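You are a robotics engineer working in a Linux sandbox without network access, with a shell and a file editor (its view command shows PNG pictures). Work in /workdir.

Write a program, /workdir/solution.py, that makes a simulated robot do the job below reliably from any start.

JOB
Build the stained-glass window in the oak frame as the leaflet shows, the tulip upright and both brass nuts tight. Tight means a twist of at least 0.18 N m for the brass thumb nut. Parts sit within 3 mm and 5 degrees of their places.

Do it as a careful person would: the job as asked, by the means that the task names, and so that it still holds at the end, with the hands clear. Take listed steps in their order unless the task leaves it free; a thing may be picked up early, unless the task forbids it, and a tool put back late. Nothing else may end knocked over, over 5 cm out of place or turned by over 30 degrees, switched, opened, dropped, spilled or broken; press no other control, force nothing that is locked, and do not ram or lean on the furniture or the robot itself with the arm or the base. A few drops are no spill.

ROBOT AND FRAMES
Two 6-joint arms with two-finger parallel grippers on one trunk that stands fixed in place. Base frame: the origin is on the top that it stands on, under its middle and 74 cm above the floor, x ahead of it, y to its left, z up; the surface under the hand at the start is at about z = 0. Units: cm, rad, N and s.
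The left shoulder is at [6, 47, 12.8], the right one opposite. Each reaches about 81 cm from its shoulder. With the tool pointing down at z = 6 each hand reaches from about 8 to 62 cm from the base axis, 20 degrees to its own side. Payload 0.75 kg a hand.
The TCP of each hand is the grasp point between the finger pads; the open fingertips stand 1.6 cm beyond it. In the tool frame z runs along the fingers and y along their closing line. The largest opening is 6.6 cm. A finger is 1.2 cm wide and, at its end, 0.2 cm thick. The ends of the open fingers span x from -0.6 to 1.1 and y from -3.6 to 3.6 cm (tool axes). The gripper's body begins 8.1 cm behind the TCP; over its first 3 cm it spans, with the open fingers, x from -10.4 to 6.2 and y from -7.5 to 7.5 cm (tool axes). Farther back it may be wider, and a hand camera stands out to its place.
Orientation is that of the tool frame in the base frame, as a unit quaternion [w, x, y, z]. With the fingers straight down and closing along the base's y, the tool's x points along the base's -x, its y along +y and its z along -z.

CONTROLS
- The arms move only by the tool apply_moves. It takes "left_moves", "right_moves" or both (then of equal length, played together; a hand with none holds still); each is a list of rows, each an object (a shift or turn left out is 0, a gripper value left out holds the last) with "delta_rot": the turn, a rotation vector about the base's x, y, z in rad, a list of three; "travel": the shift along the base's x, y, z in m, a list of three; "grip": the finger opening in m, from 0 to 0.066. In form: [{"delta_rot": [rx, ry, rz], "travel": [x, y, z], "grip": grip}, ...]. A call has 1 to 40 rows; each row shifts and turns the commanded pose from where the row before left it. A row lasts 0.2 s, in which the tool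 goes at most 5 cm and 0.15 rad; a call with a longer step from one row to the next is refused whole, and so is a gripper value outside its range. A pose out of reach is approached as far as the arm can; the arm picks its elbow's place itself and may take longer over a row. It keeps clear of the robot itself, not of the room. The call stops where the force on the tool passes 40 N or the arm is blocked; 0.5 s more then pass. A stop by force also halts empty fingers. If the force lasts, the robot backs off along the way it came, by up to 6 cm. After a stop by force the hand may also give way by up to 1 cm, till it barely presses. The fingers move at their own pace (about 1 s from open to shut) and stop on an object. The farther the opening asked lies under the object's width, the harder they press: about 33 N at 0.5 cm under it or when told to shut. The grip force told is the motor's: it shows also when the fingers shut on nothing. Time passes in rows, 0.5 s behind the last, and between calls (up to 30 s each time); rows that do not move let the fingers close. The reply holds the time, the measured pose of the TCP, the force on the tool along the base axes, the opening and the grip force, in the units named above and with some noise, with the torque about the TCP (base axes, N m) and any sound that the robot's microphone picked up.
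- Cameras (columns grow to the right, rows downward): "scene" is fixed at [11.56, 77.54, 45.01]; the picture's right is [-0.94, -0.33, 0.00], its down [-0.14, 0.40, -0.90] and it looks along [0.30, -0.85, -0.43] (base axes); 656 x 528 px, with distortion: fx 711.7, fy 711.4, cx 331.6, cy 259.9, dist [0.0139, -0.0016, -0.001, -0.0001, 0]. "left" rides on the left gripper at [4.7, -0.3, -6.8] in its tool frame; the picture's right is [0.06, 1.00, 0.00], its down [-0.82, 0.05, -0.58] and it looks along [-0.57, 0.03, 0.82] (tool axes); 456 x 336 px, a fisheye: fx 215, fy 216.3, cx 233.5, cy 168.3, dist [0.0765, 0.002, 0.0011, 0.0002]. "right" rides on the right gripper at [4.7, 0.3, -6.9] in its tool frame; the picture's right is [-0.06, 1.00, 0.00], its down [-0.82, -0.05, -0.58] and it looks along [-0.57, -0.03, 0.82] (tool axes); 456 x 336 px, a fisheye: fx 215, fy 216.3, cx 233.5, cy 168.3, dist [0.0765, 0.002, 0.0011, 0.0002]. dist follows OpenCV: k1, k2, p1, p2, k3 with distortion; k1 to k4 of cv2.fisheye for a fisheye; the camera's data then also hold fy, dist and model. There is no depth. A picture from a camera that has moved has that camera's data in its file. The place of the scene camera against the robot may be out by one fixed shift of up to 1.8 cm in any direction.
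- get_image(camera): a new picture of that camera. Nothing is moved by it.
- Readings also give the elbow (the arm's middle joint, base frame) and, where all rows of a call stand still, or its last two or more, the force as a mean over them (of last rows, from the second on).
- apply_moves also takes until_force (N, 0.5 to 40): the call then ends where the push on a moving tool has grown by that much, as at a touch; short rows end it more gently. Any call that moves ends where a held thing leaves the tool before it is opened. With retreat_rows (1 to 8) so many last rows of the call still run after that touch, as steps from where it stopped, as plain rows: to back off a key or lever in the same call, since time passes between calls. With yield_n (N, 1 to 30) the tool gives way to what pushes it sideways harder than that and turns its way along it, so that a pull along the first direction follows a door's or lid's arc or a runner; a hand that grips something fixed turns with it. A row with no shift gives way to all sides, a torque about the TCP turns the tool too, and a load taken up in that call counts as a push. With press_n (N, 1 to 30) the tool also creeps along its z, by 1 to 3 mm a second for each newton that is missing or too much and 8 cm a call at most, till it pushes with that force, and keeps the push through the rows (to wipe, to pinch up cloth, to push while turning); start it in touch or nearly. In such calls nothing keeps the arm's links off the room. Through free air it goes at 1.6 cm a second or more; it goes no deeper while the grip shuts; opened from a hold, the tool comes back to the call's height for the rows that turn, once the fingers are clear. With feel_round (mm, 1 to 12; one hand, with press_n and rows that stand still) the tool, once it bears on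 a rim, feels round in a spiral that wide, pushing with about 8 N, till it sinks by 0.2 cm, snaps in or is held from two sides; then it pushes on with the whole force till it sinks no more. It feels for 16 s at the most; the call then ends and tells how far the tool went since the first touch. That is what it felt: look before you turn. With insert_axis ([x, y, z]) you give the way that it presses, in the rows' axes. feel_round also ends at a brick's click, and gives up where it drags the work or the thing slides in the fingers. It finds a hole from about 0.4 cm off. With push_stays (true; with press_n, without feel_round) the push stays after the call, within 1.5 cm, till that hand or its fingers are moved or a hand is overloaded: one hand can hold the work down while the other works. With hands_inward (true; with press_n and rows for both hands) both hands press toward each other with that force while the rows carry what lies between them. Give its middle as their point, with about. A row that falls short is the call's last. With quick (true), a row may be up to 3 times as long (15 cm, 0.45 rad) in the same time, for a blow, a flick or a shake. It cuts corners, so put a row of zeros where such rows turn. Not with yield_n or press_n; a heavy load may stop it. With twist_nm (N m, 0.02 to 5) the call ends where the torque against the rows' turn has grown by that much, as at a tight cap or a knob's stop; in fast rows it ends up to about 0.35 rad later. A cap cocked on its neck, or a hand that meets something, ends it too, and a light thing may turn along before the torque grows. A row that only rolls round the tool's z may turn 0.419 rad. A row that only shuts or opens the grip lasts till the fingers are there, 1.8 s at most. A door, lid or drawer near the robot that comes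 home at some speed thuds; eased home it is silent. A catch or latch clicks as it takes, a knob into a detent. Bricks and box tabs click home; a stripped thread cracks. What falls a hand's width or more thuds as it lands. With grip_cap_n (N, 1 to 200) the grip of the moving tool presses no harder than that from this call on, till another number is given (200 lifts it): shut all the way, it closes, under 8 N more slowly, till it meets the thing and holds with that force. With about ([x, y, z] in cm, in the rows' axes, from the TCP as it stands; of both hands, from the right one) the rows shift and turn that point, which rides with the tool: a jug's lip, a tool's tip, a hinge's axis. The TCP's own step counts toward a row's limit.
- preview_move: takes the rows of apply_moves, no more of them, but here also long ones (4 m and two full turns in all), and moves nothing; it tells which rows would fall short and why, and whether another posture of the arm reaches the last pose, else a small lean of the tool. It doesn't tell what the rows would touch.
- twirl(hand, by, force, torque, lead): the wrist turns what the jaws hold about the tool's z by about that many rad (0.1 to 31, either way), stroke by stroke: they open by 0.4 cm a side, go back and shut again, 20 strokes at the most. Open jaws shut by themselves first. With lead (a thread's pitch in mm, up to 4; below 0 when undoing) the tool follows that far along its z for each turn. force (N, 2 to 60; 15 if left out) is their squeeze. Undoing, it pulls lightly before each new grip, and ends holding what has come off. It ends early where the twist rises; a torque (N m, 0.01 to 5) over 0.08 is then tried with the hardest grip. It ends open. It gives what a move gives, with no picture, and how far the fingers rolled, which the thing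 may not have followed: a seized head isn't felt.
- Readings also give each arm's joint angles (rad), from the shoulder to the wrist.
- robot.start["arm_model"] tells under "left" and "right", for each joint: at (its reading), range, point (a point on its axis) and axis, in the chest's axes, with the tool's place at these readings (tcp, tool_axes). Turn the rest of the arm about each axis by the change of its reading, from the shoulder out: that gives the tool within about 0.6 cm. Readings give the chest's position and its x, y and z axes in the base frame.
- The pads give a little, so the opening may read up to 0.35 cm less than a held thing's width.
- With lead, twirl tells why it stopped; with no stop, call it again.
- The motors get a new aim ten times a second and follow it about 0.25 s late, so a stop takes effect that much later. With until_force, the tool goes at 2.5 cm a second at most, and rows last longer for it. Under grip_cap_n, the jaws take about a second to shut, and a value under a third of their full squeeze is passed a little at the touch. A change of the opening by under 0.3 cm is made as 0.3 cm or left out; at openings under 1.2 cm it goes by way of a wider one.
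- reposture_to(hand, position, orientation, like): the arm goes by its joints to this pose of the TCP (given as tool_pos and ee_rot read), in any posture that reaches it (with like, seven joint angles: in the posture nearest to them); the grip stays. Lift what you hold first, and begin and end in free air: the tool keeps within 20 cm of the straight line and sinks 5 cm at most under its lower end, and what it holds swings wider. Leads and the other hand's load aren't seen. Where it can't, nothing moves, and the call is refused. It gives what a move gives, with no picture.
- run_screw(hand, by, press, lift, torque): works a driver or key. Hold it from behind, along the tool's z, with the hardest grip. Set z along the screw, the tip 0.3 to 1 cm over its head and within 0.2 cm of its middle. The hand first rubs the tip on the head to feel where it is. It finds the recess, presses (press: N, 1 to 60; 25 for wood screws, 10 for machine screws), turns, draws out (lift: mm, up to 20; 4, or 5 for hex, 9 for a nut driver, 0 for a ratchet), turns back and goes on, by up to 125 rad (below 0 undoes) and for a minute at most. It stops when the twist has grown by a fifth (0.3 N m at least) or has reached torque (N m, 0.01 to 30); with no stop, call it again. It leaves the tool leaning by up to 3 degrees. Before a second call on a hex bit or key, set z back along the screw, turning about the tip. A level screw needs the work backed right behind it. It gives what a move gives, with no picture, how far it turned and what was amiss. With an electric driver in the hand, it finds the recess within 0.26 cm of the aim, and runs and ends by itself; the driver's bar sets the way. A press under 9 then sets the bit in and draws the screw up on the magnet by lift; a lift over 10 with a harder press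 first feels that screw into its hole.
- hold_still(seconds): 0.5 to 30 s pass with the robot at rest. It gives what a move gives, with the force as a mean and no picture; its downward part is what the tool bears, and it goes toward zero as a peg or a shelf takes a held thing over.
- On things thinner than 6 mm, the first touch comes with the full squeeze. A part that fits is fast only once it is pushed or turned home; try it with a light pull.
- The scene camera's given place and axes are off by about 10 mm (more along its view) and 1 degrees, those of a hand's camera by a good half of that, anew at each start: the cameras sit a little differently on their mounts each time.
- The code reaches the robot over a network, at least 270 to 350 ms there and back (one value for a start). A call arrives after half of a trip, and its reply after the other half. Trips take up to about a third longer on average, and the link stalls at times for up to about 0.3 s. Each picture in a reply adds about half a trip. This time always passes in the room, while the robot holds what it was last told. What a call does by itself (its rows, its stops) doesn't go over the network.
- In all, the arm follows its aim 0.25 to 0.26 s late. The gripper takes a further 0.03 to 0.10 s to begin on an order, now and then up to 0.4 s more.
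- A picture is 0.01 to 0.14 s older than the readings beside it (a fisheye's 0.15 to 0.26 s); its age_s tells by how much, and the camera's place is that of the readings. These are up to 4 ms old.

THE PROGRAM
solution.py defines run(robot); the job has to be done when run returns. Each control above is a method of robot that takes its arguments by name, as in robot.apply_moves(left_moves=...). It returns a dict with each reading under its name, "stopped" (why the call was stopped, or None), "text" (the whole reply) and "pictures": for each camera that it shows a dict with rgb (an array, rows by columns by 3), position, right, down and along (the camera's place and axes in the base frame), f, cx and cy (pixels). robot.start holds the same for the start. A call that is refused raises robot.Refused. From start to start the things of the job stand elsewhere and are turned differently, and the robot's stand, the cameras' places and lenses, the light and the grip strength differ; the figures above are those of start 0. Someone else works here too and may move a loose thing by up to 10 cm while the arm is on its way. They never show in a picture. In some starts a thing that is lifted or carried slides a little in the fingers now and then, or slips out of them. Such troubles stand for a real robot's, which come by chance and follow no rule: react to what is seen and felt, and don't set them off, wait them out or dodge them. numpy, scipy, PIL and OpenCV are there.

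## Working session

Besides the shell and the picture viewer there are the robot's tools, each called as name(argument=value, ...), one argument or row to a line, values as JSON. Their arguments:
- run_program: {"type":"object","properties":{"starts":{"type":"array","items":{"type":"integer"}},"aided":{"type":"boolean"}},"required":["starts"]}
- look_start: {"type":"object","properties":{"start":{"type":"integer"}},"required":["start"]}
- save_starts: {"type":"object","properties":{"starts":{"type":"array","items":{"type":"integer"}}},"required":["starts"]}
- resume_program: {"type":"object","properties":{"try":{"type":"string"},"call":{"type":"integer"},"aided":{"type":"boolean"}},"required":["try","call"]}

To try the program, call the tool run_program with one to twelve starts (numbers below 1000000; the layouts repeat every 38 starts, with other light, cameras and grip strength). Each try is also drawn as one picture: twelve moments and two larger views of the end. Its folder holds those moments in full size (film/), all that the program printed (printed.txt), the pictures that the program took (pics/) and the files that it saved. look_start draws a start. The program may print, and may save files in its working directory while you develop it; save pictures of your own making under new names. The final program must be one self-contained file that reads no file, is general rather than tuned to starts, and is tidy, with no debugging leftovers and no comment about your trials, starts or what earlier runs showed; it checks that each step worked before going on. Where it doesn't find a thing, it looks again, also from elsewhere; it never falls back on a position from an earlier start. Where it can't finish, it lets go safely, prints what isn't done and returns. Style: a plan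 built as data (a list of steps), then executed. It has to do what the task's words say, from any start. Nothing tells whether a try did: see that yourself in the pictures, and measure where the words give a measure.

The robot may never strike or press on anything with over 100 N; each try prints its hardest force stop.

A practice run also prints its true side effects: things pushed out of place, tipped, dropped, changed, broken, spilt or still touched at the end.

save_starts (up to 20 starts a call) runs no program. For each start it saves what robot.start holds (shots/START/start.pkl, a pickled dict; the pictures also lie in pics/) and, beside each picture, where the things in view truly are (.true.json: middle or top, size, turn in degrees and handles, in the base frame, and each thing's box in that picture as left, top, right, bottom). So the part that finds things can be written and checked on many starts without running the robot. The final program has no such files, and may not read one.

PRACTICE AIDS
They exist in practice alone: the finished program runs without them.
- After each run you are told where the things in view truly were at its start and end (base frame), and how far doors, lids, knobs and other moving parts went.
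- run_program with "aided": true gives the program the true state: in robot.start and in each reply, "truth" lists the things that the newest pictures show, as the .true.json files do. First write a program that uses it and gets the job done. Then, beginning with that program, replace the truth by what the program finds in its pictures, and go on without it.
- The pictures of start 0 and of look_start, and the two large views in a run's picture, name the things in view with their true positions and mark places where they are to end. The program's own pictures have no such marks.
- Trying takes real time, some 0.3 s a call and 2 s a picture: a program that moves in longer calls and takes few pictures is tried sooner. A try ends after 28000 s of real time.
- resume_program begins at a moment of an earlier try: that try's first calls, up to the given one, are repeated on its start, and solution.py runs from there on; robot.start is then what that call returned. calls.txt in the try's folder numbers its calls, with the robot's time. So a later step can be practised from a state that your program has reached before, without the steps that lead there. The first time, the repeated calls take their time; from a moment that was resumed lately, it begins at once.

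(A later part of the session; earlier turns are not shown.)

```bash
cd /workdir && cat src/30_vision.py src/35_kinds.py
```

```text
# ---------------------------------------------------------------- pictures

# Material, then mean and deviation of (log red/green, log blue/green, log green) against the table's.
COLOURS = (
    (TABLE, (0.00, 0.00, 0.00), (0.035, 0.045, 0.25)),
    (TABLE, (0.02, -0.03, -0.45), (0.04, 0.06, 0.25)),
    (OAK, (0.37, -0.22, 0.05), (0.06, 0.09, 0.22)),
    (OAK, (0.47, -0.38, -0.35), (0.06, 0.10, 0.28)),
    (OAK, (0.58, -0.52, -0.90), (0.08, 0.13, 0.35)),
    (PLY, (0.25, -0.08, 0.22), (0.05, 0.07, 0.18)),
    (PLY, (0.35, -0.20, -0.10), (0.06, 0.09, 0.25)),
    (PLY, (0.48, -0.38, -0.65), (0.08, 0.12, 0.30)),
    (LEAD, (0.13, 0.11, -0.45), (0.05, 0.06, 0.28)),
    (LEAD, (0.08, 0.03, -1.05), (0.06, 0.07, 0.30)),
    (LEAD, (0.23, -0.02, -0.85), (0.07, 0.08, 0.32)),
    (BRASS, (0.40, -0.75, -0.30), (0.10, 0.20, 0.40)),
    (BRASS, (0.20, -0.70, -0.55), (0.08, 0.24, 0.35)),
    (BRASS, (0.20, -0.35, 0.30), (0.07, 0.14, 0.18)),
    (BLACK, (0.15, 0.05, -1.45), (0.07, 0.09, 0.42)),
    (PAPER, (0.15, 0.06, 0.28), (0.045, 0.055, 0.22)),
    (GLASS, (0.04, 0.02, 0.12), (0.055, 0.06, 0.28)),
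)
CLIPPED, GLARING = 250, np.array([-0.12, -0.12, 5.8])
COLOUR_LOW, COLOUR_STEP, COLOUR_BINS = np.array([-0.3, -1.4, -2.4]), np.array([0.02, 0.03, 0.1]), (56, 60, 32)


def colour_table():
    """How well each colour suits each material, from 0 to 255."""
    grid = np.indices(COLOUR_BINS).reshape(3, -1).T * COLOUR_STEP + COLOUR_LOW
    table = np.zeros((ANY + 1, len(grid)), np.float32)
    table[ANY] = 0.6
    for material, mean, deviation in COLOURS:
        table[material] = np.maximum(table[material], 1 / (1 + (norm((grid - mean) / deviation) / 2.3) ** 6))
    table[STAINED] = 1 - table[TABLE]
    return (255 * table).astype(np.uint8)


SUITS = colour_table()


def log_colours(rgb):
    level = np.log(cv2.GaussianBlur(rgb.astype(np.float32), (0, 0), 0.7) + 10)
    return np.dstack([level[..., 0] - level[..., 1], level[..., 2] - level[..., 1], level[..., 1]])


def table_colour(rgb, known=None):
    """The table's colour in a picture: the greenest colour that is common there, unless the camera is overexposed."""
    if known is GLARING or known is None and np.mean(rgb.min(2) >= CLIPPED) > 0.3:
        return GLARING
    colours = log_colours(rgb)[::3, ::3].reshape(-1, 3)
    colours = colours[colours[:, 2] > 4.3]
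    centre = known
    if known is None:
        centre = np.median(colours[colours[:, 0] <= np.percentile(colours[:, 0], 30)], 0)
    for _ in range(3):
        near = colours[norm((colours - centre) / (0.06, 0.09, 0.7)) < 1]
        if len(near) < 500:
            break
        centre = np.median(near, 0)
    return centre


def gradients(image):
    """The products of a colour image's slopes along its columns and rows."""
    dx, dy = (cv2.Sobel(image, cv2.CV_32F, *order, scale=1 / 8) for order in ((1, 0), (0, 1)))
    return [np.einsum('ijk,ijk->ij', a, b) for a, b in ((dx, dx), (dx, dy), (dy, dy))]


def look_up(image, pixels):
    pixels = pixels.astype(np.float32)
    return cv2.remap(image, pixels[..., 0], pixels[..., 1], cv2.INTER_LINEAR, borderMode=cv2.BORDER_REPLICATE)


class View:
    """A fisheye picture, with where its camera stood and what is thought to be in it."""

    def __init__(self, picture, table):
        self.rgb, self.table = picture['rgb'], table
        if table is GLARING:
            self.rgb = self.rgb + np.maximum(self.rgb - np.float32(170), 0) ** 2 / 95
        self.size = np.array(self.rgb.shape[1::-1])
        self.focal = np.array([picture['f'], picture['fy']])
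        self.centre = np.array([picture['cx'], picture['cy']])
        self.bend = np.r_[np.array(picture['dist'])[::-1], 1.0]
        self.pose, self.robot_parts = np.eye(4), []
        self.arm = self.joints = self.opening = self.other = None

    def project(self, points):
        """Pixels of points in the camera's frame."""
        radius = np.hypot(points[..., 0], points[..., 1]) + 1e-9
        angle = np.arctan2(radius, points[..., 2])
        return points[..., :2] * (angle * np.polyval(self.bend, angle ** 2) / radius)[..., None] * self.focal + self.centre

    def pixels(self, points):
        return self.project(carry(invert(self.pose), points))

    def rays(self, pixels):
        flat = (pixels - self.centre) / self.focal
        radius = angle = norm(flat) + 1e-9
        for _ in range(6):
            angle = radius / np.polyval(self.bend, angle ** 2)
        return np.c_[flat * (np.sin(angle) / radius)[:, None], np.cos(angle)] @ self.pose[:3, :3].T

    def shows(self, pixels, border=4):
        return ((pixels > border) & (pixels < self.size - 1 - border)).all(-1) & (norm(pixels - self.centre) < 250)

    @functools.lru_cache(3)
    def colours(self):
        return log_colours(self.rgb) - self.table.astype(np.float32)

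    @functools.lru_cache(4)
    def tones(self):
        return cv2.GaussianBlur(self.rgb.astype(np.float32), (0, 0), 0.5)

    @functools.lru_cache(18)
    def materials(self, blur):
        """For each material a map of how well the pixels suit it."""
        if blur:
            return np.array([cv2.GaussianBlur(layer, (0, 0), blur) for layer in self.materials(0)])
        bins = np.rint((self.colours() - COLOUR_LOW) / COLOUR_STEP).astype(int)
        maps = SUITS[:, np.ravel_multi_index(tuple(bins.transpose(2, 0, 1)), COLOUR_BINS, mode='clip')]
        if self.table is GLARING:
            red, green, blue = self.rgb.transpose(2, 0, 1)
            for material, glare in ((TABLE, (green > 290) & (red < 1.03 * blue)), (PLY, (red > 290) & (red > 1.03 * blue)),
                                    (OAK, (red > 290) & (red > 1.4 * blue)), (GLASS, green > 290)):
                maps[material, glare] = 255
        return maps

    @functools.lru_cache(18)
    def edges(self, blur):
        """For eight directions a map of the edges that run across them."""
        if blur:
            return np.array([cv2.convertScaleAbs(cv2.GaussianBlur(layer, (0, 0), blur), alpha=1 + 0.25 * blur)
                             for layer in self.edges(0)])
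        xx, xy, yy = gradients(cv2.GaussianBlur(22 * np.sqrt(self.tones() + 8), (0, 0), 0.7))
        angles = np.arange(8, dtype=np.float32)[:, None, None] * np.float32(np.pi / 8)
        cos, sin = np.cos(angles), np.sin(angles)
        across = np.sqrt(np.abs(cos * cos * xx + 2 * cos * sin * xy + sin * sin * yy))
        clear = np.maximum(across - 1.5 * np.roll(across, 4, 0) - 1, 0)
        return (255 * clear / (clear + 6)).astype(np.uint8)

    def cast(self, rays, scene):
        """What each ray meets first: its depth, its index in the scene (or -1), material and normal."""
        origin = self.pose[:3, 3]
        depth = np.where(rays[:, 2] < -1e-3, -origin[2] / np.minimum(rays[:, 2], -1e-3), 1e3)
        spot = origin + rays * depth[:, None]
        material = np.where((spot[:, 0] > 0) & (spot[:, 0] < 64) & (np.abs(spot[:, 1] + 10) < 49), TABLE, ANY)
        owner, normal = np.full(len(rays), -1), np.tile(Z, (len(rays), 1))
        for number, (shape, place) in enumerate(scene):
            which, hit, plane = shape.cast(carry(invert(place), origin), rays @ place[:3, :3], depth)
            depth[which], owner[which], material[which] = hit, number, shape.paint[plane]
            normal[which] = shape.planes[plane, :3] @ place[:3, :3].T
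        return depth, owner, material, normal


class Outline:
    """The edge points of a shape that a view should show, with the materials on their two sides."""

    def __init__(self, view, shape, place, others, wanted=None, gap=3.5):
        self.view, self.place = view, place
        relative = invert(view.pose) @ place
        sight = shape.points - invert(relative)[:3, 3]
        distance = norm(sight)
        facing = np.einsum('nij,nj->ni', shape.sides, sight) < 0
        scale = view.focal[0] * norm(np.cross(shape.tangents, sight)) / distance ** 2
        use = np.where(shape.soft, facing[:, 0] != facing[:, 1], facing.any(1)) & (shape.spacing * scale > gap)
        use &= view.shows(view.project(carry(relative, shape.points)))
        if wanted is not None:
            use &= wanted(shape.points)
        index = np.flatnonzero(use)
        self.points, self.tangents = shape.points[index], shape.tangents[index]
        pixels, normals = self.projected(place)
        probes = np.concatenate([pixels, pixels - 1.4 * normals, pixels + 1.4 * normals])
        depth, owner, material, normal = (a.reshape(3, len(index), *a.shape[1:]) for a in
                                          view.cast(view.rays(probes), [(shape, place)] + others + view.robot_parts))
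        distance = distance[index]
        seen = (depth[0] > distance - 0.06) & (owner[1:] == 0).any(0)
        seen &= ~((owner[1:] > 0) & (depth[1:] < distance - 0.8)).any(0)
        distinct = material[1] != material[2]
        bent = np.einsum('ni,ni->n', normal[1], normal[2]) < 0.9
        seen &= distinct | bent | (np.abs(depth[1] - depth[2]) > 1.0)
        weight = np.where(distinct, 1.0, np.where(bent, 0.45, 0.2))
        weight *= np.where(carry(place, self.points)[:, 2] < 0.15, 0.4, 1.0)
        self.points, self.tangents, self.weight = self.points[seen], self.tangents[seen], weight[seen]
        self.left, self.right, self.index = material[1, seen], material[2, seen], index[seen]
        self.edge = shape.edge[self.index]

    def projected(self, place):
        relative = invert(self.view.pose) @ place
        pixels = self.view.project(carry(relative, self.points))
        along = unit(self.view.project(carry(relative, self.points + 0.01 * self.tangents)) - pixels)
        return pixels, along[:, ::-1] * (-1, 1)

    def slopes(self, place):
        """How the pixels move with a twist of the shape."""
        relative = invert(self.view.pose) @ place
        moves = np.concatenate([np.broadcast_to(np.eye(3), (len(self.points), 3, 3)),
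                                np.cross(np.eye(3), self.points[:, None])], 1)
        moved = self.view.project(carry(relative, self.points[:, None] + 1e-4 * moves))
        return ((moved - self.view.project(carry(relative, self.points))[:, None]) / 1e-4).transpose(0, 2, 1)

    def rate(self, place, twists, blur):
        """A rough mark for how well each of many twists of the shape suits the picture."""
        pick = slice(None, None, len(self.points) // 220 + 1)
        pixels, normals = (a[pick] for a in self.projected(place))
        moved = pixels + (twists @ self.slopes(place)[pick].reshape(-1, 6).T).reshape(len(twists), -1, 2)
        width, height = self.view.size

        def read(maps, layer, offset):
            at = np.rint(moved + offset * normals).astype(np.int32)
            index = (layer * height + at[..., 1].clip(0, height - 1)) * width + at[..., 0].clip(0, width - 1)
            return maps.ravel()[index] * np.float32(1 / 255)

        materials, left, right, reach = self.view.materials(blur), self.left[pick], self.right[pick], 1 + blur
        direction = np.rint(np.arctan2(normals[:, 1], normals[:, 0]) * 8 / np.pi).astype(int) % 8
        on_left, on_right = read(materials, left, -reach), read(materials, right, reach)
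        mark = read(self.view.edges(blur), direction, 0) * (0.4 + on_left * on_right) + 0.3 * (on_left + on_right)
        mark -= 0.25 * (left != right) * (read(materials, left, reach) + read(materials, right, -reach))
        return mark @ self.weight[pick] * pick.step

    def measure(self, place, reach):
        """For each point: how far off the picture's edge lies, how clear it is, and the slope of that offset."""
        pixels, normals = self.projected(place)
        steps = np.arange(-reach - 2, reach + 2.01, 0.5)
        line = pixels[:, None] + steps[:, None] * normals[:, None]
        along = normals[:, None, ::-1] * (-1.3, 1.3)
        tones = sum(look_up(self.view.tones(), line + k * along) for k in (-1, 0, 1)) / 3
        contrast = norm(tones[:, 5:-3] - tones[:, 3:-5])
        width, height = self.view.size
        at = np.rint(line).astype(int).clip(0, (width - 1, height - 1))
        suits = [self.view.materials(0)[side[:, None], at[..., 1], at[..., 0]] / 255 for side in (self.left, self.right)]
        support = np.sqrt((0.15 + 0.85 * np.maximum(suits[0][:, :-8], suits[0][:, 1:-7]))
                          * (0.15 + 0.85 * np.maximum(suits[1][:, 8:], suits[1][:, 7:-1])))
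        strength = contrast * 11 / np.sqrt(tones[:, 4:-4].mean(2) + 8)
        steps, clear = steps[4:-4], support * np.maximum(strength - 2, 0) / (strength + 6)
        peak = np.zeros(contrast.shape, bool)
        peak[:, 1:-1] = (contrast[:, 1:-1] >= contrast[:, :-2]) & (contrast[:, 1:-1] > contrast[:, 2:])
        best = (peak * clear * np.exp(-0.5 * (steps / (0.7 * reach)) ** 2)).argmax(1).clip(1, len(steps) - 2)
        rows = np.arange(len(best))
        before, top, after = (contrast[rows, best + k] for k in (-1, 0, 1))
        offset = steps[best] + 0.25 * np.clip((before - after) / (before - 2 * top + after - 1e-6), -1, 1)
        return offset, (peak * clear)[rows, best], np.einsum('ni,nij->nj', normals, self.slopes(place))


Fit = namedtuple('Fit', 'place information pull quality amount')
LEAST_DOUBT = spread(*[0.002] * 3, *[0.01] * 3)
MODEL_DOUBT = spread(*[0.012] * 3, *[0.03] * 3)


def outlines_of(views, shape, place, others, wanted=None):
    outlines = [Outline(view, shape, place, others, wanted) for view in views]
    return [outline for outline in outlines if len(outline.points) > 3]


def search(outlines, place, covariance, offset):
    """The twist that suits the pictures best, by ever narrower random trials about the prior's `offset`."""
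    slopes = np.concatenate([outline.slopes(place) for outline in outlines])
    firmness = np.linalg.inv(covariance)
    twist, doubt = np.zeros(6), covariance * 1.5
    for _ in range(7):
        reach = np.sqrt(np.einsum('nij,jk,nik->n', slopes, doubt, slopes).mean())
        blur = 5.0 if reach > 14 else 2.5 if reach > 5 else 1.0
        trials = twist + RANDOM.standard_normal((500, 6)) @ np.linalg.cholesky(doubt).T
        trials[0] = twist
        marks = sum(outline.rate(place, trials, blur) for outline in outlines)
        marks -= 0.4 * np.einsum('ni,ij,nj->n', trials - offset, firmness, trials - offset)
        best = trials[np.argsort(-marks)[:25]]
        twist, doubt = best[:12].mean(0), np.cov(best.T) * 1.3 + doubt * 0.04
        if reach < 1.2:
            break
    return twist


def fit(views, shape, expected, covariance, others, wanted=None):
    """Fits a shape to pictures, from its expected pose and the covariance of that (in its own frame)."""
    place, covariance = expected, covariance + LEAST_DOUBT
    outlines = outlines_of(views, shape, place, others, wanted)
    for share in (1.0, 0.2):
        if not outlines:
            break
        slopes = np.concatenate([outline.slopes(place) for outline in outlines])
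        if np.einsum('nij,jk,nik->n', slopes, covariance * share, slopes).mean() < (1.0 if share == 1 else 8.0):
            break
        offset = twist_of(invert(place) @ expected)
        place = place @ twisted(search(outlines, place, covariance * share, offset * share))
        outlines = outlines_of(views, shape, place, others, wanted)
    if not outlines:
        return Fit(expected, np.zeros((6, 6)), np.zeros(6), 0.0, 0.0)
    firmness = np.linalg.inv(covariance)
    weight = np.concatenate([outline.weight for outline in outlines])
    crowd = np.concatenate([np.bincount(outline.edge)[outline.edge] for outline in outlines])
    trust = weight / (0.2 ** 2 + 0.2 ** 2 * crowd)
    for reach, scale in ((3.0, 1.2), (2.5, 0.8), (2.0, 0.6), (2.0, 0.5)):
        offset, clear, slope = (np.concatenate(a) for a in zip(*[o.measure(place, reach) for o in outlines]))
        step, back = np.zeros(6), twist_of(invert(place) @ expected)
        for _ in range(3):
            strength = trust * clear / (1 + ((offset - slope @ step) / scale) ** 2)
            information = slope.T @ (strength[:, None] * slope)
            step = np.linalg.solve(information + firmness, slope.T @ (strength * offset) + firmness @ back)
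        place = place @ twisted(step)
    offset = offset - slope @ step
    agree = np.minimum(clear / 0.5, 1) * np.exp(-0.5 * (offset / 0.7) ** 2)
    return Fit(place, information, slope.T @ (strength * offset), agree @ weight / weight.sum(), weight.sum())


# ---------------------------------------------------------------- the things of the job

# A thing rests in one of a few ways. Each gives its pose against the middle of its footprint, the
# footprint's length, width and height, how far the pose may be off that, and how rare it is.
Rest = namedtuple('Rest', 'place footprint doubt rarity', defaults=(0.0,))
# A grip is the tool's pose against the thing, the width between the fingers, how poor the hold is,
# and whether the thing may be seated with it.
Grip = namedtuple('Grip', 'tool width cost places')
# The twins of a kind are the turns that leave its shape as it is.
Kind = namedtuple('Kind', 'name shape material rests twins grips', defaults=((), ()))
FALLEN = 0.06
PAD = np.array([0.35, 0.0, 0.9])
FLAT, LOOSE = spread(0.9, 0.9, 0.01, 0.03, 0.03, 3.5), spread(0.6, 0.4, 0.4, 4, 2.5, 2.5)
STAYED, NUDGED = spread(0.01, 0.01, 0, 0, 0, 0.03), spread(0.8, 0.8, 0, 0, 0, 3)
BOTH_WAYS = np.eye(4), turn(Z, np.pi)
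LYING = turn(Y, np.pi / 2) @ turn(Z, np.pi / 2)


def grips(closing, along, width, spots, leans, depth=np.inf, places=True):
    """Grips on spots of (x, y, z, cost) that close along one axis and come along another, leaned about the first.

    The fingertips go no farther along the second axis than `depth`.
    """
    result = []
    for (*spot, cost), lean, y in itertools.product(spots, leans, (closing, -closing)):
        z = carry(turn(closing, lean * DEG), along)
        axes = np.stack([np.cross(y, z), y, z], 1)
        tool = pose(axes, spot - axes @ PAD)
        too_deep = (carry(tool, fingertips(0.0)) @ along).max() - depth
        result.append(Grip(shift(*-along * max(too_deep, 0)) @ tool, width, cost, places))
    return result


def fingertips(*openings):
    """The corners of the fingertips, first those of one finger and then the other's."""
    return np.array([(x, side * opening / 2, FINGERTIP) for side in (-1, 1) for opening in openings for x in (-0.3, 0.97)])


def half_turns(middle):
    return [shift(z=middle) @ turn(axis, np.pi) @ shift(z=-middle) for axis in (0 * X, X, Y, Z)]


FRAME = Kind('oak frame', Shape(frame_solids()), OAK, [Rest(np.eye(4), (26.0, 8.6, BASE_TOP), FLAT)], BOTH_WAYS)
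RACK = Kind('pane rack', Shape(rack_solids()), PLY, [Rest(np.eye(4), (16.0, 22.0, BOARD_TOP), FLAT)], BOTH_WAYS)
BOARD = Kind('strip board', Shape(board_solids()), PLY, [Rest(way, (16.0, 25.0, BOARD_TOP), FLAT) for way in BOTH_WAYS])
STANDS = FRAME, RACK, BOARD
LEAFLET = Kind('leaflet', Shape(leaflet_solids(), 0.4), PAPER, [])
RAIL = Kind(
    'top rail', Shape(rail_solids()), OAK,
    [Rest(place, (23.6, 2.4, 1.6), LOOSE, rarity) for place, rarity in [
        (shift(z=RAIL_LIP + 0.1), 0.0), *[(way @ shift(y=0.2, z=0.9) @ turn(X, 22 * DEG), 0.02) for way in BOTH_WAYS],
        (shift(z=RAIL_HEIGHT) @ turn(X, np.pi), FALLEN),
        *[(way @ shift(y=0.45, z=1.2) @ turn(X, np.pi / 2), FALLEN) for way in BOTH_WAYS]]],
    BOTH_WAYS,
    grips(Y, -Z, 2.4, [(0, 0, 0.8, 0)], range(-40, 41, 10))
    + grips(Y, -Z, 2.4, [(3, 0, 0.8, 1)], range(-30, 41, 10))
    + grips(Y, -Z, 2.4, [(6, 0, 0.8, 3)], range(-30, 61, 10))
    + grips(Y, Z, 2.4, [(0, 0, 0.3, 1), (4, 0, 0.3, 2)], range(-30, 31, 15), places=False)
    + grips(Z, -Y, 1.9, [(0, 0.6, 0.45, 1), (4, 0.6, 0.45, 2)], range(-30, 31, 15), places=False))
NUT = Kind(
    'brass nut', Shape(nut_solids()), BRASS,
    [Rest(np.eye(4), (2.3, 2.3, 1.2), spread(0.4, 0.4, 0.2, 3, 3, 0.1))]
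    + [Rest(turn(Z, angle * DEG) @ shift(-0.9, 0, 1.28) @ turn(Y, np.pi / 2), (2.3, 2.3, 1.2),
            spread(0.5, 0.5, 0.2, 0.1, 5, 20), FALLEN) for angle in range(0, 360, 45)],
    [turn(Z, angle * DEG) for angle in range(0, 360, 15)],
    grips(Y, -Z, 2.56, [(0, 0, 0.85, 0)], range(0, 91, 10), -0.35))
SHORT = Kind(
    'short strip', Shape(short_solids()), LEAD,
    [Rest(shift(z=0.6), (5.6, 1.1, 0.8), spread(0.4, 0.3, 0.2, 3, 7, 5))],
    half_turns(0.0),
    grips(Y, -Z, 0.9, [(0, 0, 0.4, 0), (1.2, 0, 0.4, 1)], range(-50, 51, 10), 0.38)
    + grips(Z, -Y, 1.2, [(0, 0.2, 0, 1), (1.6, 0.2, 0, 0)], range(-45, 46, 15), 0.25, places=False)
    + grips(X, -Z, 6.0, [(0, 0, 0.1, 3)], range(0, 46, 15), 0.38, places=False))
LONG = Kind(
    'long strip', Shape(long_solids()), LEAD,
    [Rest(shift(z=0.45) @ LYING @ shift(z=-LONG_LENGTH / 2), (LONG_LENGTH, 1.2, 0.8), LOOSE, FALLEN)],
    half_turns(LONG_LENGTH / 2),
    grips(X, -Z, 1.2, [(0, 0, 9.2, 0), (0, 0, 12, 1), (0, 0, 15, 2)], range(50, 91, 10))
    + grips(X, -Z, 1.2, [(0, 0, 17.3, 3)], range(0, 91, 15))
    + grips(Y, -Z, 0.9, [(0, 0, 17.3, 3)], range(0, 91, 15)))
PANE = Kind(
    'pane', Shape(pane_solids()), STAINED,
    [Rest(shift(z=0.2) @ LYING @ shift(z=-PANE_HEIGHT / 2), (PANE_HEIGHT, PANE_WIDTH, 0.4), LOOSE, FALLEN)],
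    BOTH_WAYS,
    grips(Y, -Z, 0.4, [(0, 0, 6.8, 0), (1.3, 0, 6.8, 0.5)], range(-50, 51, 10))
    + grips(Y, -Z, 0.4, [(2.0, 0, 3.8, 0), (2.0, 0, 2.2, 0.5), (2.0, 0, 5.5, 0.5)], range(45, 106, 15), places=False)
    + grips(X, -Z, 6.0, [(0, 0, 6.2, 2), (0, 0, 4.5, 2)], range(30, 91, 15), places=False)
    + grips(X, -Z, 6.0, [(0, 0, 3.0, 2)], range(90, 136, 15), places=False))
```

```bash
cd /workdir && cat src/40_world.py src/45_clear.py src/50_motion.py
```

```text
# ---------------------------------------------------------------- what is known

class Body:
    """Something with a pose against its parent, or against the base, and six places in the filter."""

    def __init__(self, slot, kind=None):
        self.slot, self.kind, self.parent, self.place = slot, kind, None, np.eye(4)
        self.name, self.found, self.built = kind and kind.name, False, False
        self.missing, self.misses = False, 0

    def world(self):
        return self.parent.world() @ self.place if self.parent else self.place

    def known(self):
        return self.parent.known() if self.parent else self.found

    def middle(self):
        return carry(self.world(), self.kind.shape.middle)

    def slope(self, size):
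        """The twist, in the base frame, that each entry of the filter gives it."""
        result = self.parent.slope(size) if self.parent else np.zeros((6, size))
        result[:, self.slot] += adjoint(self.world())
        return result

    def correct(self, step):
        self.place = self.place @ twisted(step[self.slot])


class Arm(Body):
    """An arm. Its joints are off their readings by fixed amounts; `place` is the rest of the tool's error."""

    OFFSET_DOUBT = np.diag((np.array([0.6, 0.4, 0.4, 2.3, 2.0, 2.3]) * DEG) ** 2)
    REST_DOUBT = spread(0.13, 0.13, 0.13, 0.2, 0.2, 0.2)

    def __init__(self, world, side, start):
        super().__init__(world.allot(self.REST_DOUBT))
        self.side, self.offset_slot, self.offsets = side, world.allot(self.OFFSET_DOUBT), np.zeros(6)
        self.joints = solve_joints(side, tool_reading(side, start))
        self.command, self.opening = self.joints + slackness(side, self.joints)[0][0], start[side + '_grip_width']
        self.mount = invert(tool_reading(side, start)) @ camera_pose(start['pictures'][side])
        self.camera = Body(world.allot(spread(0.55, 0.55, 0.55, 0.5, 0.5, 0.5)))
        self.camera.parent, self.camera.place = self, self.mount
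        self.load = self.grip = self.table = self.other = None
        self.found = True

    def tool_at(self, joints):
        return tool_pose(self.side, joints + self.offsets) @ self.place

    def joints_for(self, tools):
        """The readings at which the tool truly has these poses."""
        return solve_joints(self.side, tools @ invert(self.place)) - self.offsets

    def world(self):
        return self.tool_at(self.joints)

    def slope(self, size):
        result = super().slope(size)
        result[:, self.offset_slot] = joint_twists(link_poses(self.side, self.joints + self.offsets)[0])
        return result

    def correct(self, step):
        super().correct(step)
        self.offsets = self.offsets + step[self.offset_slot]

    def shapes(self, joints=None):
        """Its links and its hand, for the other arm to see and to keep clear of."""
        links = link_poses(self.side, (self.joints if joints is None else joints) + self.offsets)[0]
        return [(UPPER_SHAPE, links[UPPER]), (FORE_SHAPE, links[FORE]),
                (hand_shape(round(self.opening, 1)), links[TOOL] @ self.place)]


class World:
    """The arms and the things, with one covariance over the errors of them all."""

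    def __init__(self, start):
        self.covariance, self.things = np.zeros((0, 0)), []
        self.arms = left, right = [Arm(self, side, start) for side in SHOULDERS]
        left.other, right.other = right, left
        self.room = room_shapes() + UNSEEN_THINGS + UNSEEN_LEAFLET

    def parts(self):
        return self.things + self.arms + [arm.camera for arm in self.arms]

    def allot(self, covariance):
        self.covariance = block_diag(self.covariance, covariance)
        return slice(len(self.covariance) - 6, len(self.covariance))

    def add(self, kind, parent=None, place=np.eye(4), covariance=np.zeros((6, 6))):
        thing = Body(self.allot(covariance), kind)
        thing.parent, thing.place = parent, place
        self.things.append(thing)
        return thing

    def reset(self, thing, parent, place, covariance):
        """Sets a pose anew, forgetting what was known of it."""
        thing.parent, thing.place, thing.found, thing.missing = parent, place, True, False
        self.covariance[thing.slot], self.covariance[:, thing.slot] = 0, 0
        self.loosen(thing, covariance)

    def loosen(self, body, covariance):
        self.covariance[body.slot, body.slot] += covariance

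    def slope(self, body, against=None):
        """How the filter's entries move a body against another, as a twist in its own frame."""
        size = len(self.covariance)
        return adjoint(invert(body.world())) @ (body.slope(size) - (against.slope(size) if against else 0))

    def doubt(self, body, against=None):
        slope = self.slope(body, against)
        return slope @ self.covariance @ slope.T

    def attach(self, thing, parent):
        """Gives a thing another parent where it is."""
        change = np.eye(len(self.covariance))
        change[thing.slot] = self.slope(thing, parent)
        self.covariance = change @ self.covariance @ change.T
        thing.place, thing.parent = (invert(parent.world()) if parent else np.eye(4)) @ thing.world(), parent

    def lose(self, thing):
        """Notes that a thing may lie anywhere below where it was."""
        self.attach(thing, None)
        thing.found, thing.missing = False, True

    def relabel(self, thing, twin):
        """Gives a thing other axes, which leave its shape where it is."""
        change = np.eye(len(self.covariance))
        change[thing.slot, thing.slot] = adjoint(invert(twin))
        thing.place, self.covariance = thing.place @ twin, change @ self.covariance @ change.T

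    def arm_moved(self, arm, joints):
        """Takes a new reading; the farther the arm went, the less its last error tells."""
        way = norm(joints - arm.joints)
        kept = np.exp(-way / 6 - (way / 0.8) ** 2)
        arm.joints, arm.place = joints, twisted(kept * twist_of(arm.place))
        self.covariance[arm.slot] *= kept
        self.covariance[:, arm.slot] *= kept
        self.loosen(arm, (1 - kept ** 2) * arm.REST_DOUBT)

    def learn(self, body, camera, seen):
        """Takes in a fit of a body that a camera has seen."""
        relative, total = invert(camera.world()) @ seen.place, np.zeros(len(self.covariance))
        for _ in range(3):
            slope = self.slope(body, camera)
            link = self.covariance @ slope.T
            gain = link @ np.linalg.inv(np.eye(6) + seen.information @ (slope @ link + MODEL_DOUBT))
            miss = twist_of(invert(body.world()) @ camera.world() @ relative) + slope @ total
            step = gain @ (seen.information @ miss + seen.pull) - total
            total += step
            for part in self.parts():
                part.correct(step)
            if np.abs(step).max() < 0.005:
                break
        self.covariance -= gain @ seen.information @ link.T
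        self.covariance = (self.covariance + self.covariance.T) / 2

    def save(self):
        return self.covariance.copy(), [(part, dict(vars(part))) for part in self.parts()]

    def restore(self, state):
        self.covariance = state[0].copy()
        for part, values in state[1]:
            vars(part).update(values)

    def shapes(self, without=()):
        return [(thing.kind.shape, thing.world()) for thing in self.things if thing.known() and thing not in without]

    def obstacles(self, arm):
        return self.room + self.shapes([arm.load]) + arm.other.shapes()


# ---------------------------------------------------------------- keeping clear

UPPER_SHAPE = Shape([box(3.0, 4.5, (0, 25), BLACK), box((-3.0, 9.0), 6.5, (25, 33.5), BLACK)], 1.0)
FORE_SHAPE = Shape([box(3.2, 4.8, (-3, 20), BLACK), box(3.5, 3.8, (20, 33.5), BLACK)], 1.0)
ARM_BALLS = ((UPPER, [(0, 0, 17), (1.5, -3.3, 29.5), (1.5, 3.3, 29.5)], 5.2),
             (FORE, [(0, 0, z) for z in range(0, 31, 5)], 5.6))
ARM_RADII = np.concatenate([[radius] * len(centres) for _, centres, radius in ARM_BALLS])


def fixed_shapes(*solids):
    return [(Shape([solid], 20.0), np.eye(4)) for solid in solids]


TRUNK = [(Shape([lathe([(5.5, 0), (5.5, 90)], BLACK, sides=12)], 1.0), np.eye(4))] + [
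    (Shape([lathe([(10.5, 0), (10.5, 8), (8.5, 16)], BLACK, sides=12)], 1.0), shift(*at[:2])) for at in SHOULDERS.values()]
UNSEEN_THINGS = fixed_shapes(box((12, 80), (-35, 45), (0, 22.5), ANY))
UNSEEN_LEAFLET = fixed_shapes(box((48, 80), (-15, 45), (0, 27), ANY))


def room_shapes(side_wall=-60.0, front_wall=66.0, neighbour=42.0):
    """The table, the two walls, the next kit on the table and the robot's trunk."""
    return fixed_shapes(box(200, 200, (-50, 0), TABLE), box(200, (side_wall - 50, side_wall), 200, ANY),
                        box((front_wall, front_wall + 50), 200, 200, ANY),
                        box((20, 80), (neighbour, 90), (0, 17), ANY)) + TRUNK


def separation(moving, places, fixed, cap):
    """The gap between two shapes, for many poses of the first in the frame of the second."""
    gaps = fixed.gaps(carry(places, moving.corners), cap)
    centres = carry(places, moving.middle[None])[:, 0]
    reach = np.ptp(centres, axis=0) / 2 + norm(moving.half) + cap
    rim = fixed.rim[(np.abs(fixed.rim - (centres.min(0) + centres.max(0)) / 2) < reach).all(1)]
    return np.minimum(gaps, moving.gaps(carry(invert(places), rim), cap)) if len(rim) else gaps


def shape_clearance(moving, places, obstacles, cap):
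    """The gap between a shape and the obstacles, for many poses of it, up to `cap`."""
    gaps, centres = np.full(len(places), float(cap)), carry(places, moving.middle[None])[:, 0]
    for shape, place in obstacles:
        back = invert(place)
        near = (shape.rough_distance(carry(back, centres)) < norm(moving.half) + cap) & (gaps > -0.3)
        if near.any():
            gaps[near] = np.minimum(gaps[near], separation(moving, back @ places[near], shape, cap))
    return gaps


def clearance(arm, joints, obstacles, opening=None, load=None, cap=3.0):
    """The gap between an arm and the obstacles for rows of readings; `load` is a shape and its pose in the hand."""
    links = link_poses(arm.side, joints + arm.offsets)
    balls = np.concatenate([carry(links[:, link], np.array(centres, float)) for link, centres, _ in ARM_BALLS], 1)
    tools, hand = links[:, TOOL] @ arm.place, hand_shape(round(arm.opening if opening is None else opening, 1))
    gaps = shape_clearance(hand, tools, obstacles, cap)
    if load:
        gaps = np.minimum(gaps, shape_clearance(load[0], tools @ load[1], obstacles, cap))
    for shape, place in obstacles:
        if norm(place[:2, 3] - SHOULDERS[arm.side][:2]) > 0.01:
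            gaps = np.minimum(gaps, shape.gaps(carry(invert(place), balls), cap, ARM_RADII))
    return gaps


JOINT_REACH = np.array([50.0, 45.0, 40.0, 22.0, 24.0, 12.0])


def way_between(a, b):
    """Roughly how far, in cm, the hand goes between two sets of joint angles."""
    return norm((a - b) * JOINT_REACH)


def find_path(arm, goal, obstacles, load=None, margin=2.5):
    """Joint angles that lead from the arm's posture to the goal, clear of the obstacles; or None."""
    ends = np.array([arm.joints, goal])
    end_gaps = clearance(arm, ends, obstacles, load=load, cap=margin)
    low, high = joint_limits(arm.side)

    def free_part(a, b):
        """The points from a toward b, as far as they are clear."""
        points = np.linspace(a, b, int(way_between(a, b) / 2.0) + 2)[1:]
        need = np.minimum(margin, (end_gaps - 0.2 + 0.12 * way_between(points[:, None], ends)).min(1))
        for first in range(0, len(points), 24):
            part = slice(first, first + 24)
            blocked = clearance(arm, points[part], obstacles, load=load, cap=margin) < need[part] - 1e-6
            if blocked.any():
                return points[:first + blocked.argmax()], False
        return points, True

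    def grow(tree, toward):
        nearest = min(tree, key=lambda branch: way_between(branch[-1], toward))
        points, whole = free_part(nearest[-1], toward)
        if len(points) > 1 or whole:
            tree += [nearest + [point] for point in points[::-1][0 if whole else 1::8][::-1]]
        return whole

    def straighten(path):
        for _ in range(10):
            dense = np.concatenate([np.linspace(a, b, 4, endpoint=False) for a, b in zip(path, path[1:])] + [path[-1:]])
            i, j = np.sort(RANDOM.integers(len(dense), size=2))
            if j // 4 > i // 4 and j % 4 + (j // 4 - i // 4 - 1) and free_part(dense[i], dense[j])[1]:
                path = path[:(i + 3) // 4] + [dense[i], dense[j]] + path[j // 4 + 1:]
        return path

    if free_part(*ends)[1]:
        return list(ends)
    trees = [[ends[0]]], [[ends[1]]]
    for tree, end in zip(trees, ends):
        tool = arm.tool_at(end)
        for way in (-tool[:3, 2], Z):
            for distance in (4, 8, 13):
                grow(tree, arm.joints_for(shift(*way * distance) @ tool).clip(low, high))
    for attempt in range(150):
        side, wide = attempt % 2, min(0.1 + attempt / 60, 1.0)
        sample = ends[side] + RANDOM.uniform(0, wide) * (ends[1 - side] - ends[side])
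        sample += RANDOM.uniform(0.1, 0.9) * np.array([0, -0.8, 0, 0, -0.2, 0]) + RANDOM.normal(0, 0.7 * wide, 6)
        count = len(trees[side])
        grow(trees[side], sample.clip(low, high))
        if len(trees[side]) > count and grow(trees[1 - side], trees[side][-1][-1]):
            return straighten(trees[0][-1] + trees[1][-1][-2::-1])
    return None


# ---------------------------------------------------------------- moving

EMPTY = 0.12


def paced(side, points, step, spin):
    """Points along a dense path of joint angles, one for each row, that start and end gently."""
    tools = link_poses(side, points)[:, TOOL]
    turns = norm(Rotation.from_matrix(tools[1:, :3, :3] @ tools[:-1, :3, :3].swapaxes(1, 2)).as_rotvec())
    effort = np.max([norm(np.diff(tools[:, :3, 3], axis=0)) / step, turns / spin,
                     np.abs(np.diff(points, axis=0)).max(1) / (1.5 * spin)], 0)
    effort = np.r_[0, np.cumsum(effort + 1e-9)]
    speeds = np.r_[0.25, 0.65, np.ones(max(0, int(np.ceil(effort[-1] - 1.8)))), 0.65, 0.25]
    marks = np.cumsum(speeds) / speeds.sum() * effort[-1]
    return np.array([np.interp(marks, effort, column) for column in points.T]).T


def straight(arm, start, end, count=12):
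    """The readings along the straight way between two poses of the tool."""
    return arm.joints_for(np.array([blend(start, end, share) for share in np.linspace(0, 1, count)]))


class Driver:
    """Moves the arms, and makes up for their sag and for the friction in their joints."""

    def __init__(self, robot, world):
        self.robot, self.world, self.stop = robot, world, None

    def take(self, reply):
        for arm in self.world.arms:
            self.world.arm_moved(arm, solve_joints(arm.side, tool_reading(arm.side, reply)))
            arm.opening = reply[arm.side + '_grip_width']
        return reply

    def check_loads(self):
        for arm in self.world.arms:
            if arm.load and arm.opening < EMPTY:
                thing, arm.load = arm.load, None
                self.world.lose(thing)
                raise Trouble(f'the {thing.name} has slipped out of the fingers')

    def play(self, arm, rows, **options):
        """Plays rows, and tells whether they ran to their end."""
        for first in range(0, len(rows), 40):
            try:
                reply = self.take(self.robot.apply_moves(**{arm.side + '_moves': rows[first:first + 40]}, **options))
            except self.robot.Refused as refusal:
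                arm.command = arm.joints + slackness(arm.side, arm.joints)[0][0]
                raise Trouble(f'a move was refused: {refusal}')
            self.stop = reply['stopped'] or ('out of reach' if 'out of reach' in reply['text'] else None)
            if self.stop:
                if arm.load:
                    self.take(self.robot.hold_still(seconds=0.6))
                arm.command = arm.joints + slackness(arm.side, arm.joints)[0][0]
            self.check_loads()
            if self.stop:
                return False
        return True

    def command(self, arm, commands, **options):
        tools = link_poses(arm.side, np.r_[[arm.command], commands])[:, TOOL]
        steps = np.diff(np.round(tools[:, :3, 3] - tools[0, :3, 3], 2), axis=0) / 100
        rows = [{'travel': list(step), 'delta_rot': list(twist_of(b @ invert(a))[3:])}
                for step, a, b in zip(steps, tools, tools[1:])] + [{}, {}]
        arm.command = commands[-1].copy()
        return self.play(arm, rows, **options)

    def follow(self, arm, joints, touching=False, **options):
        """Leads the readings through these rows of joint angles."""
        start, lead, commands = arm.joints, np.zeros(6), []
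        for a, b, sag, friction in zip(np.r_[[start], joints], joints, *slackness(arm.side, joints)):
            lead = np.clip(lead + (b - a) / 0.0015, -1, 1)
            commands.append(b + sag + friction * lead)
        whole = self.command(arm, np.array(commands), **options)
        if whole and not touching:
            self.anchor(arm, lead * (np.abs(lead) == 1) * (np.abs(joints - start).max(0) > 0.004))
        return whole

    def anchor(self, arm, turned):
        """Corrects what is thought to be commanded by where the joints came to rest, given how they last turned."""
        (sag,), (friction,) = slackness(arm.side, arm.joints)
        arm.command += 0.7 * np.abs(turned) * (arm.joints + sag + friction * turned - arm.command)
        arm.command = arm.command.clip(arm.joints + sag - 1.3 * friction, arm.joints + sag + 1.3 * friction)

    def glide(self, arm, target, step=1.2, **options):
        """Moves the tool straight to a pose."""
        points = straight(arm, arm.world(), target)
        if joint_room(arm.side, points).min() < -0.06:
            raise Trouble('a pose is out of reach')
        return self.follow(arm, paced(arm.side, points, step, 0.06 * step), **options)

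    def settle(self, arm, target, onward, **options):
        """Brings the tool to a pose such that every joint arrives turning as it will on the way onward."""
        goal = arm.joints_for(target)
        way = arm.joints_for(shift(*onward) @ target) - goal
        before = goal - np.where(way < 0, -1, 1) * np.maximum(np.abs(way), 0.005)
        legs = [paced(arm.side, np.linspace(a, b, 12), 1.2, 0.07) for a, b in ((arm.joints, before), (before, goal))]
        return self.follow(arm, np.concatenate(legs), **options)

    def travel(self, arm, goal):
        """Brings an arm to these readings, round whatever is in the way."""
        load = arm.load and (arm.load.kind.shape, arm.load.place)
        for margin in (2.5, 1.8, 1.2):
            path = find_path(arm, goal, self.world.obstacles(arm), load, margin)
            if path is None:
                continue
            legs = [paced(arm.side, np.linspace(a, b, 30), 1.5 * margin, 0.12) for a, b in zip(path, path[1:])]
            if self.follow(arm, np.concatenate(legs)):
                return
        raise Trouble(f'the {arm.side} arm finds no way')

    def park(self, arm):
        outward = np.sign(SHOULDERS[arm.side][1])
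        goal = solve_joints(arm.side, shift(30, 42 * outward, 33) @ turn(Z, -0.3 * outward) @ turn(Y, np.pi - 0.3))
        if way_between(arm.joints, goal) > 6:
            self.travel(arm, goal)

    def grip(self, arm, opening):
        if opening == 0 or abs(opening - arm.opening) > 0.1:
            self.play(arm, [{'grip': opening / 100}, {}])
```

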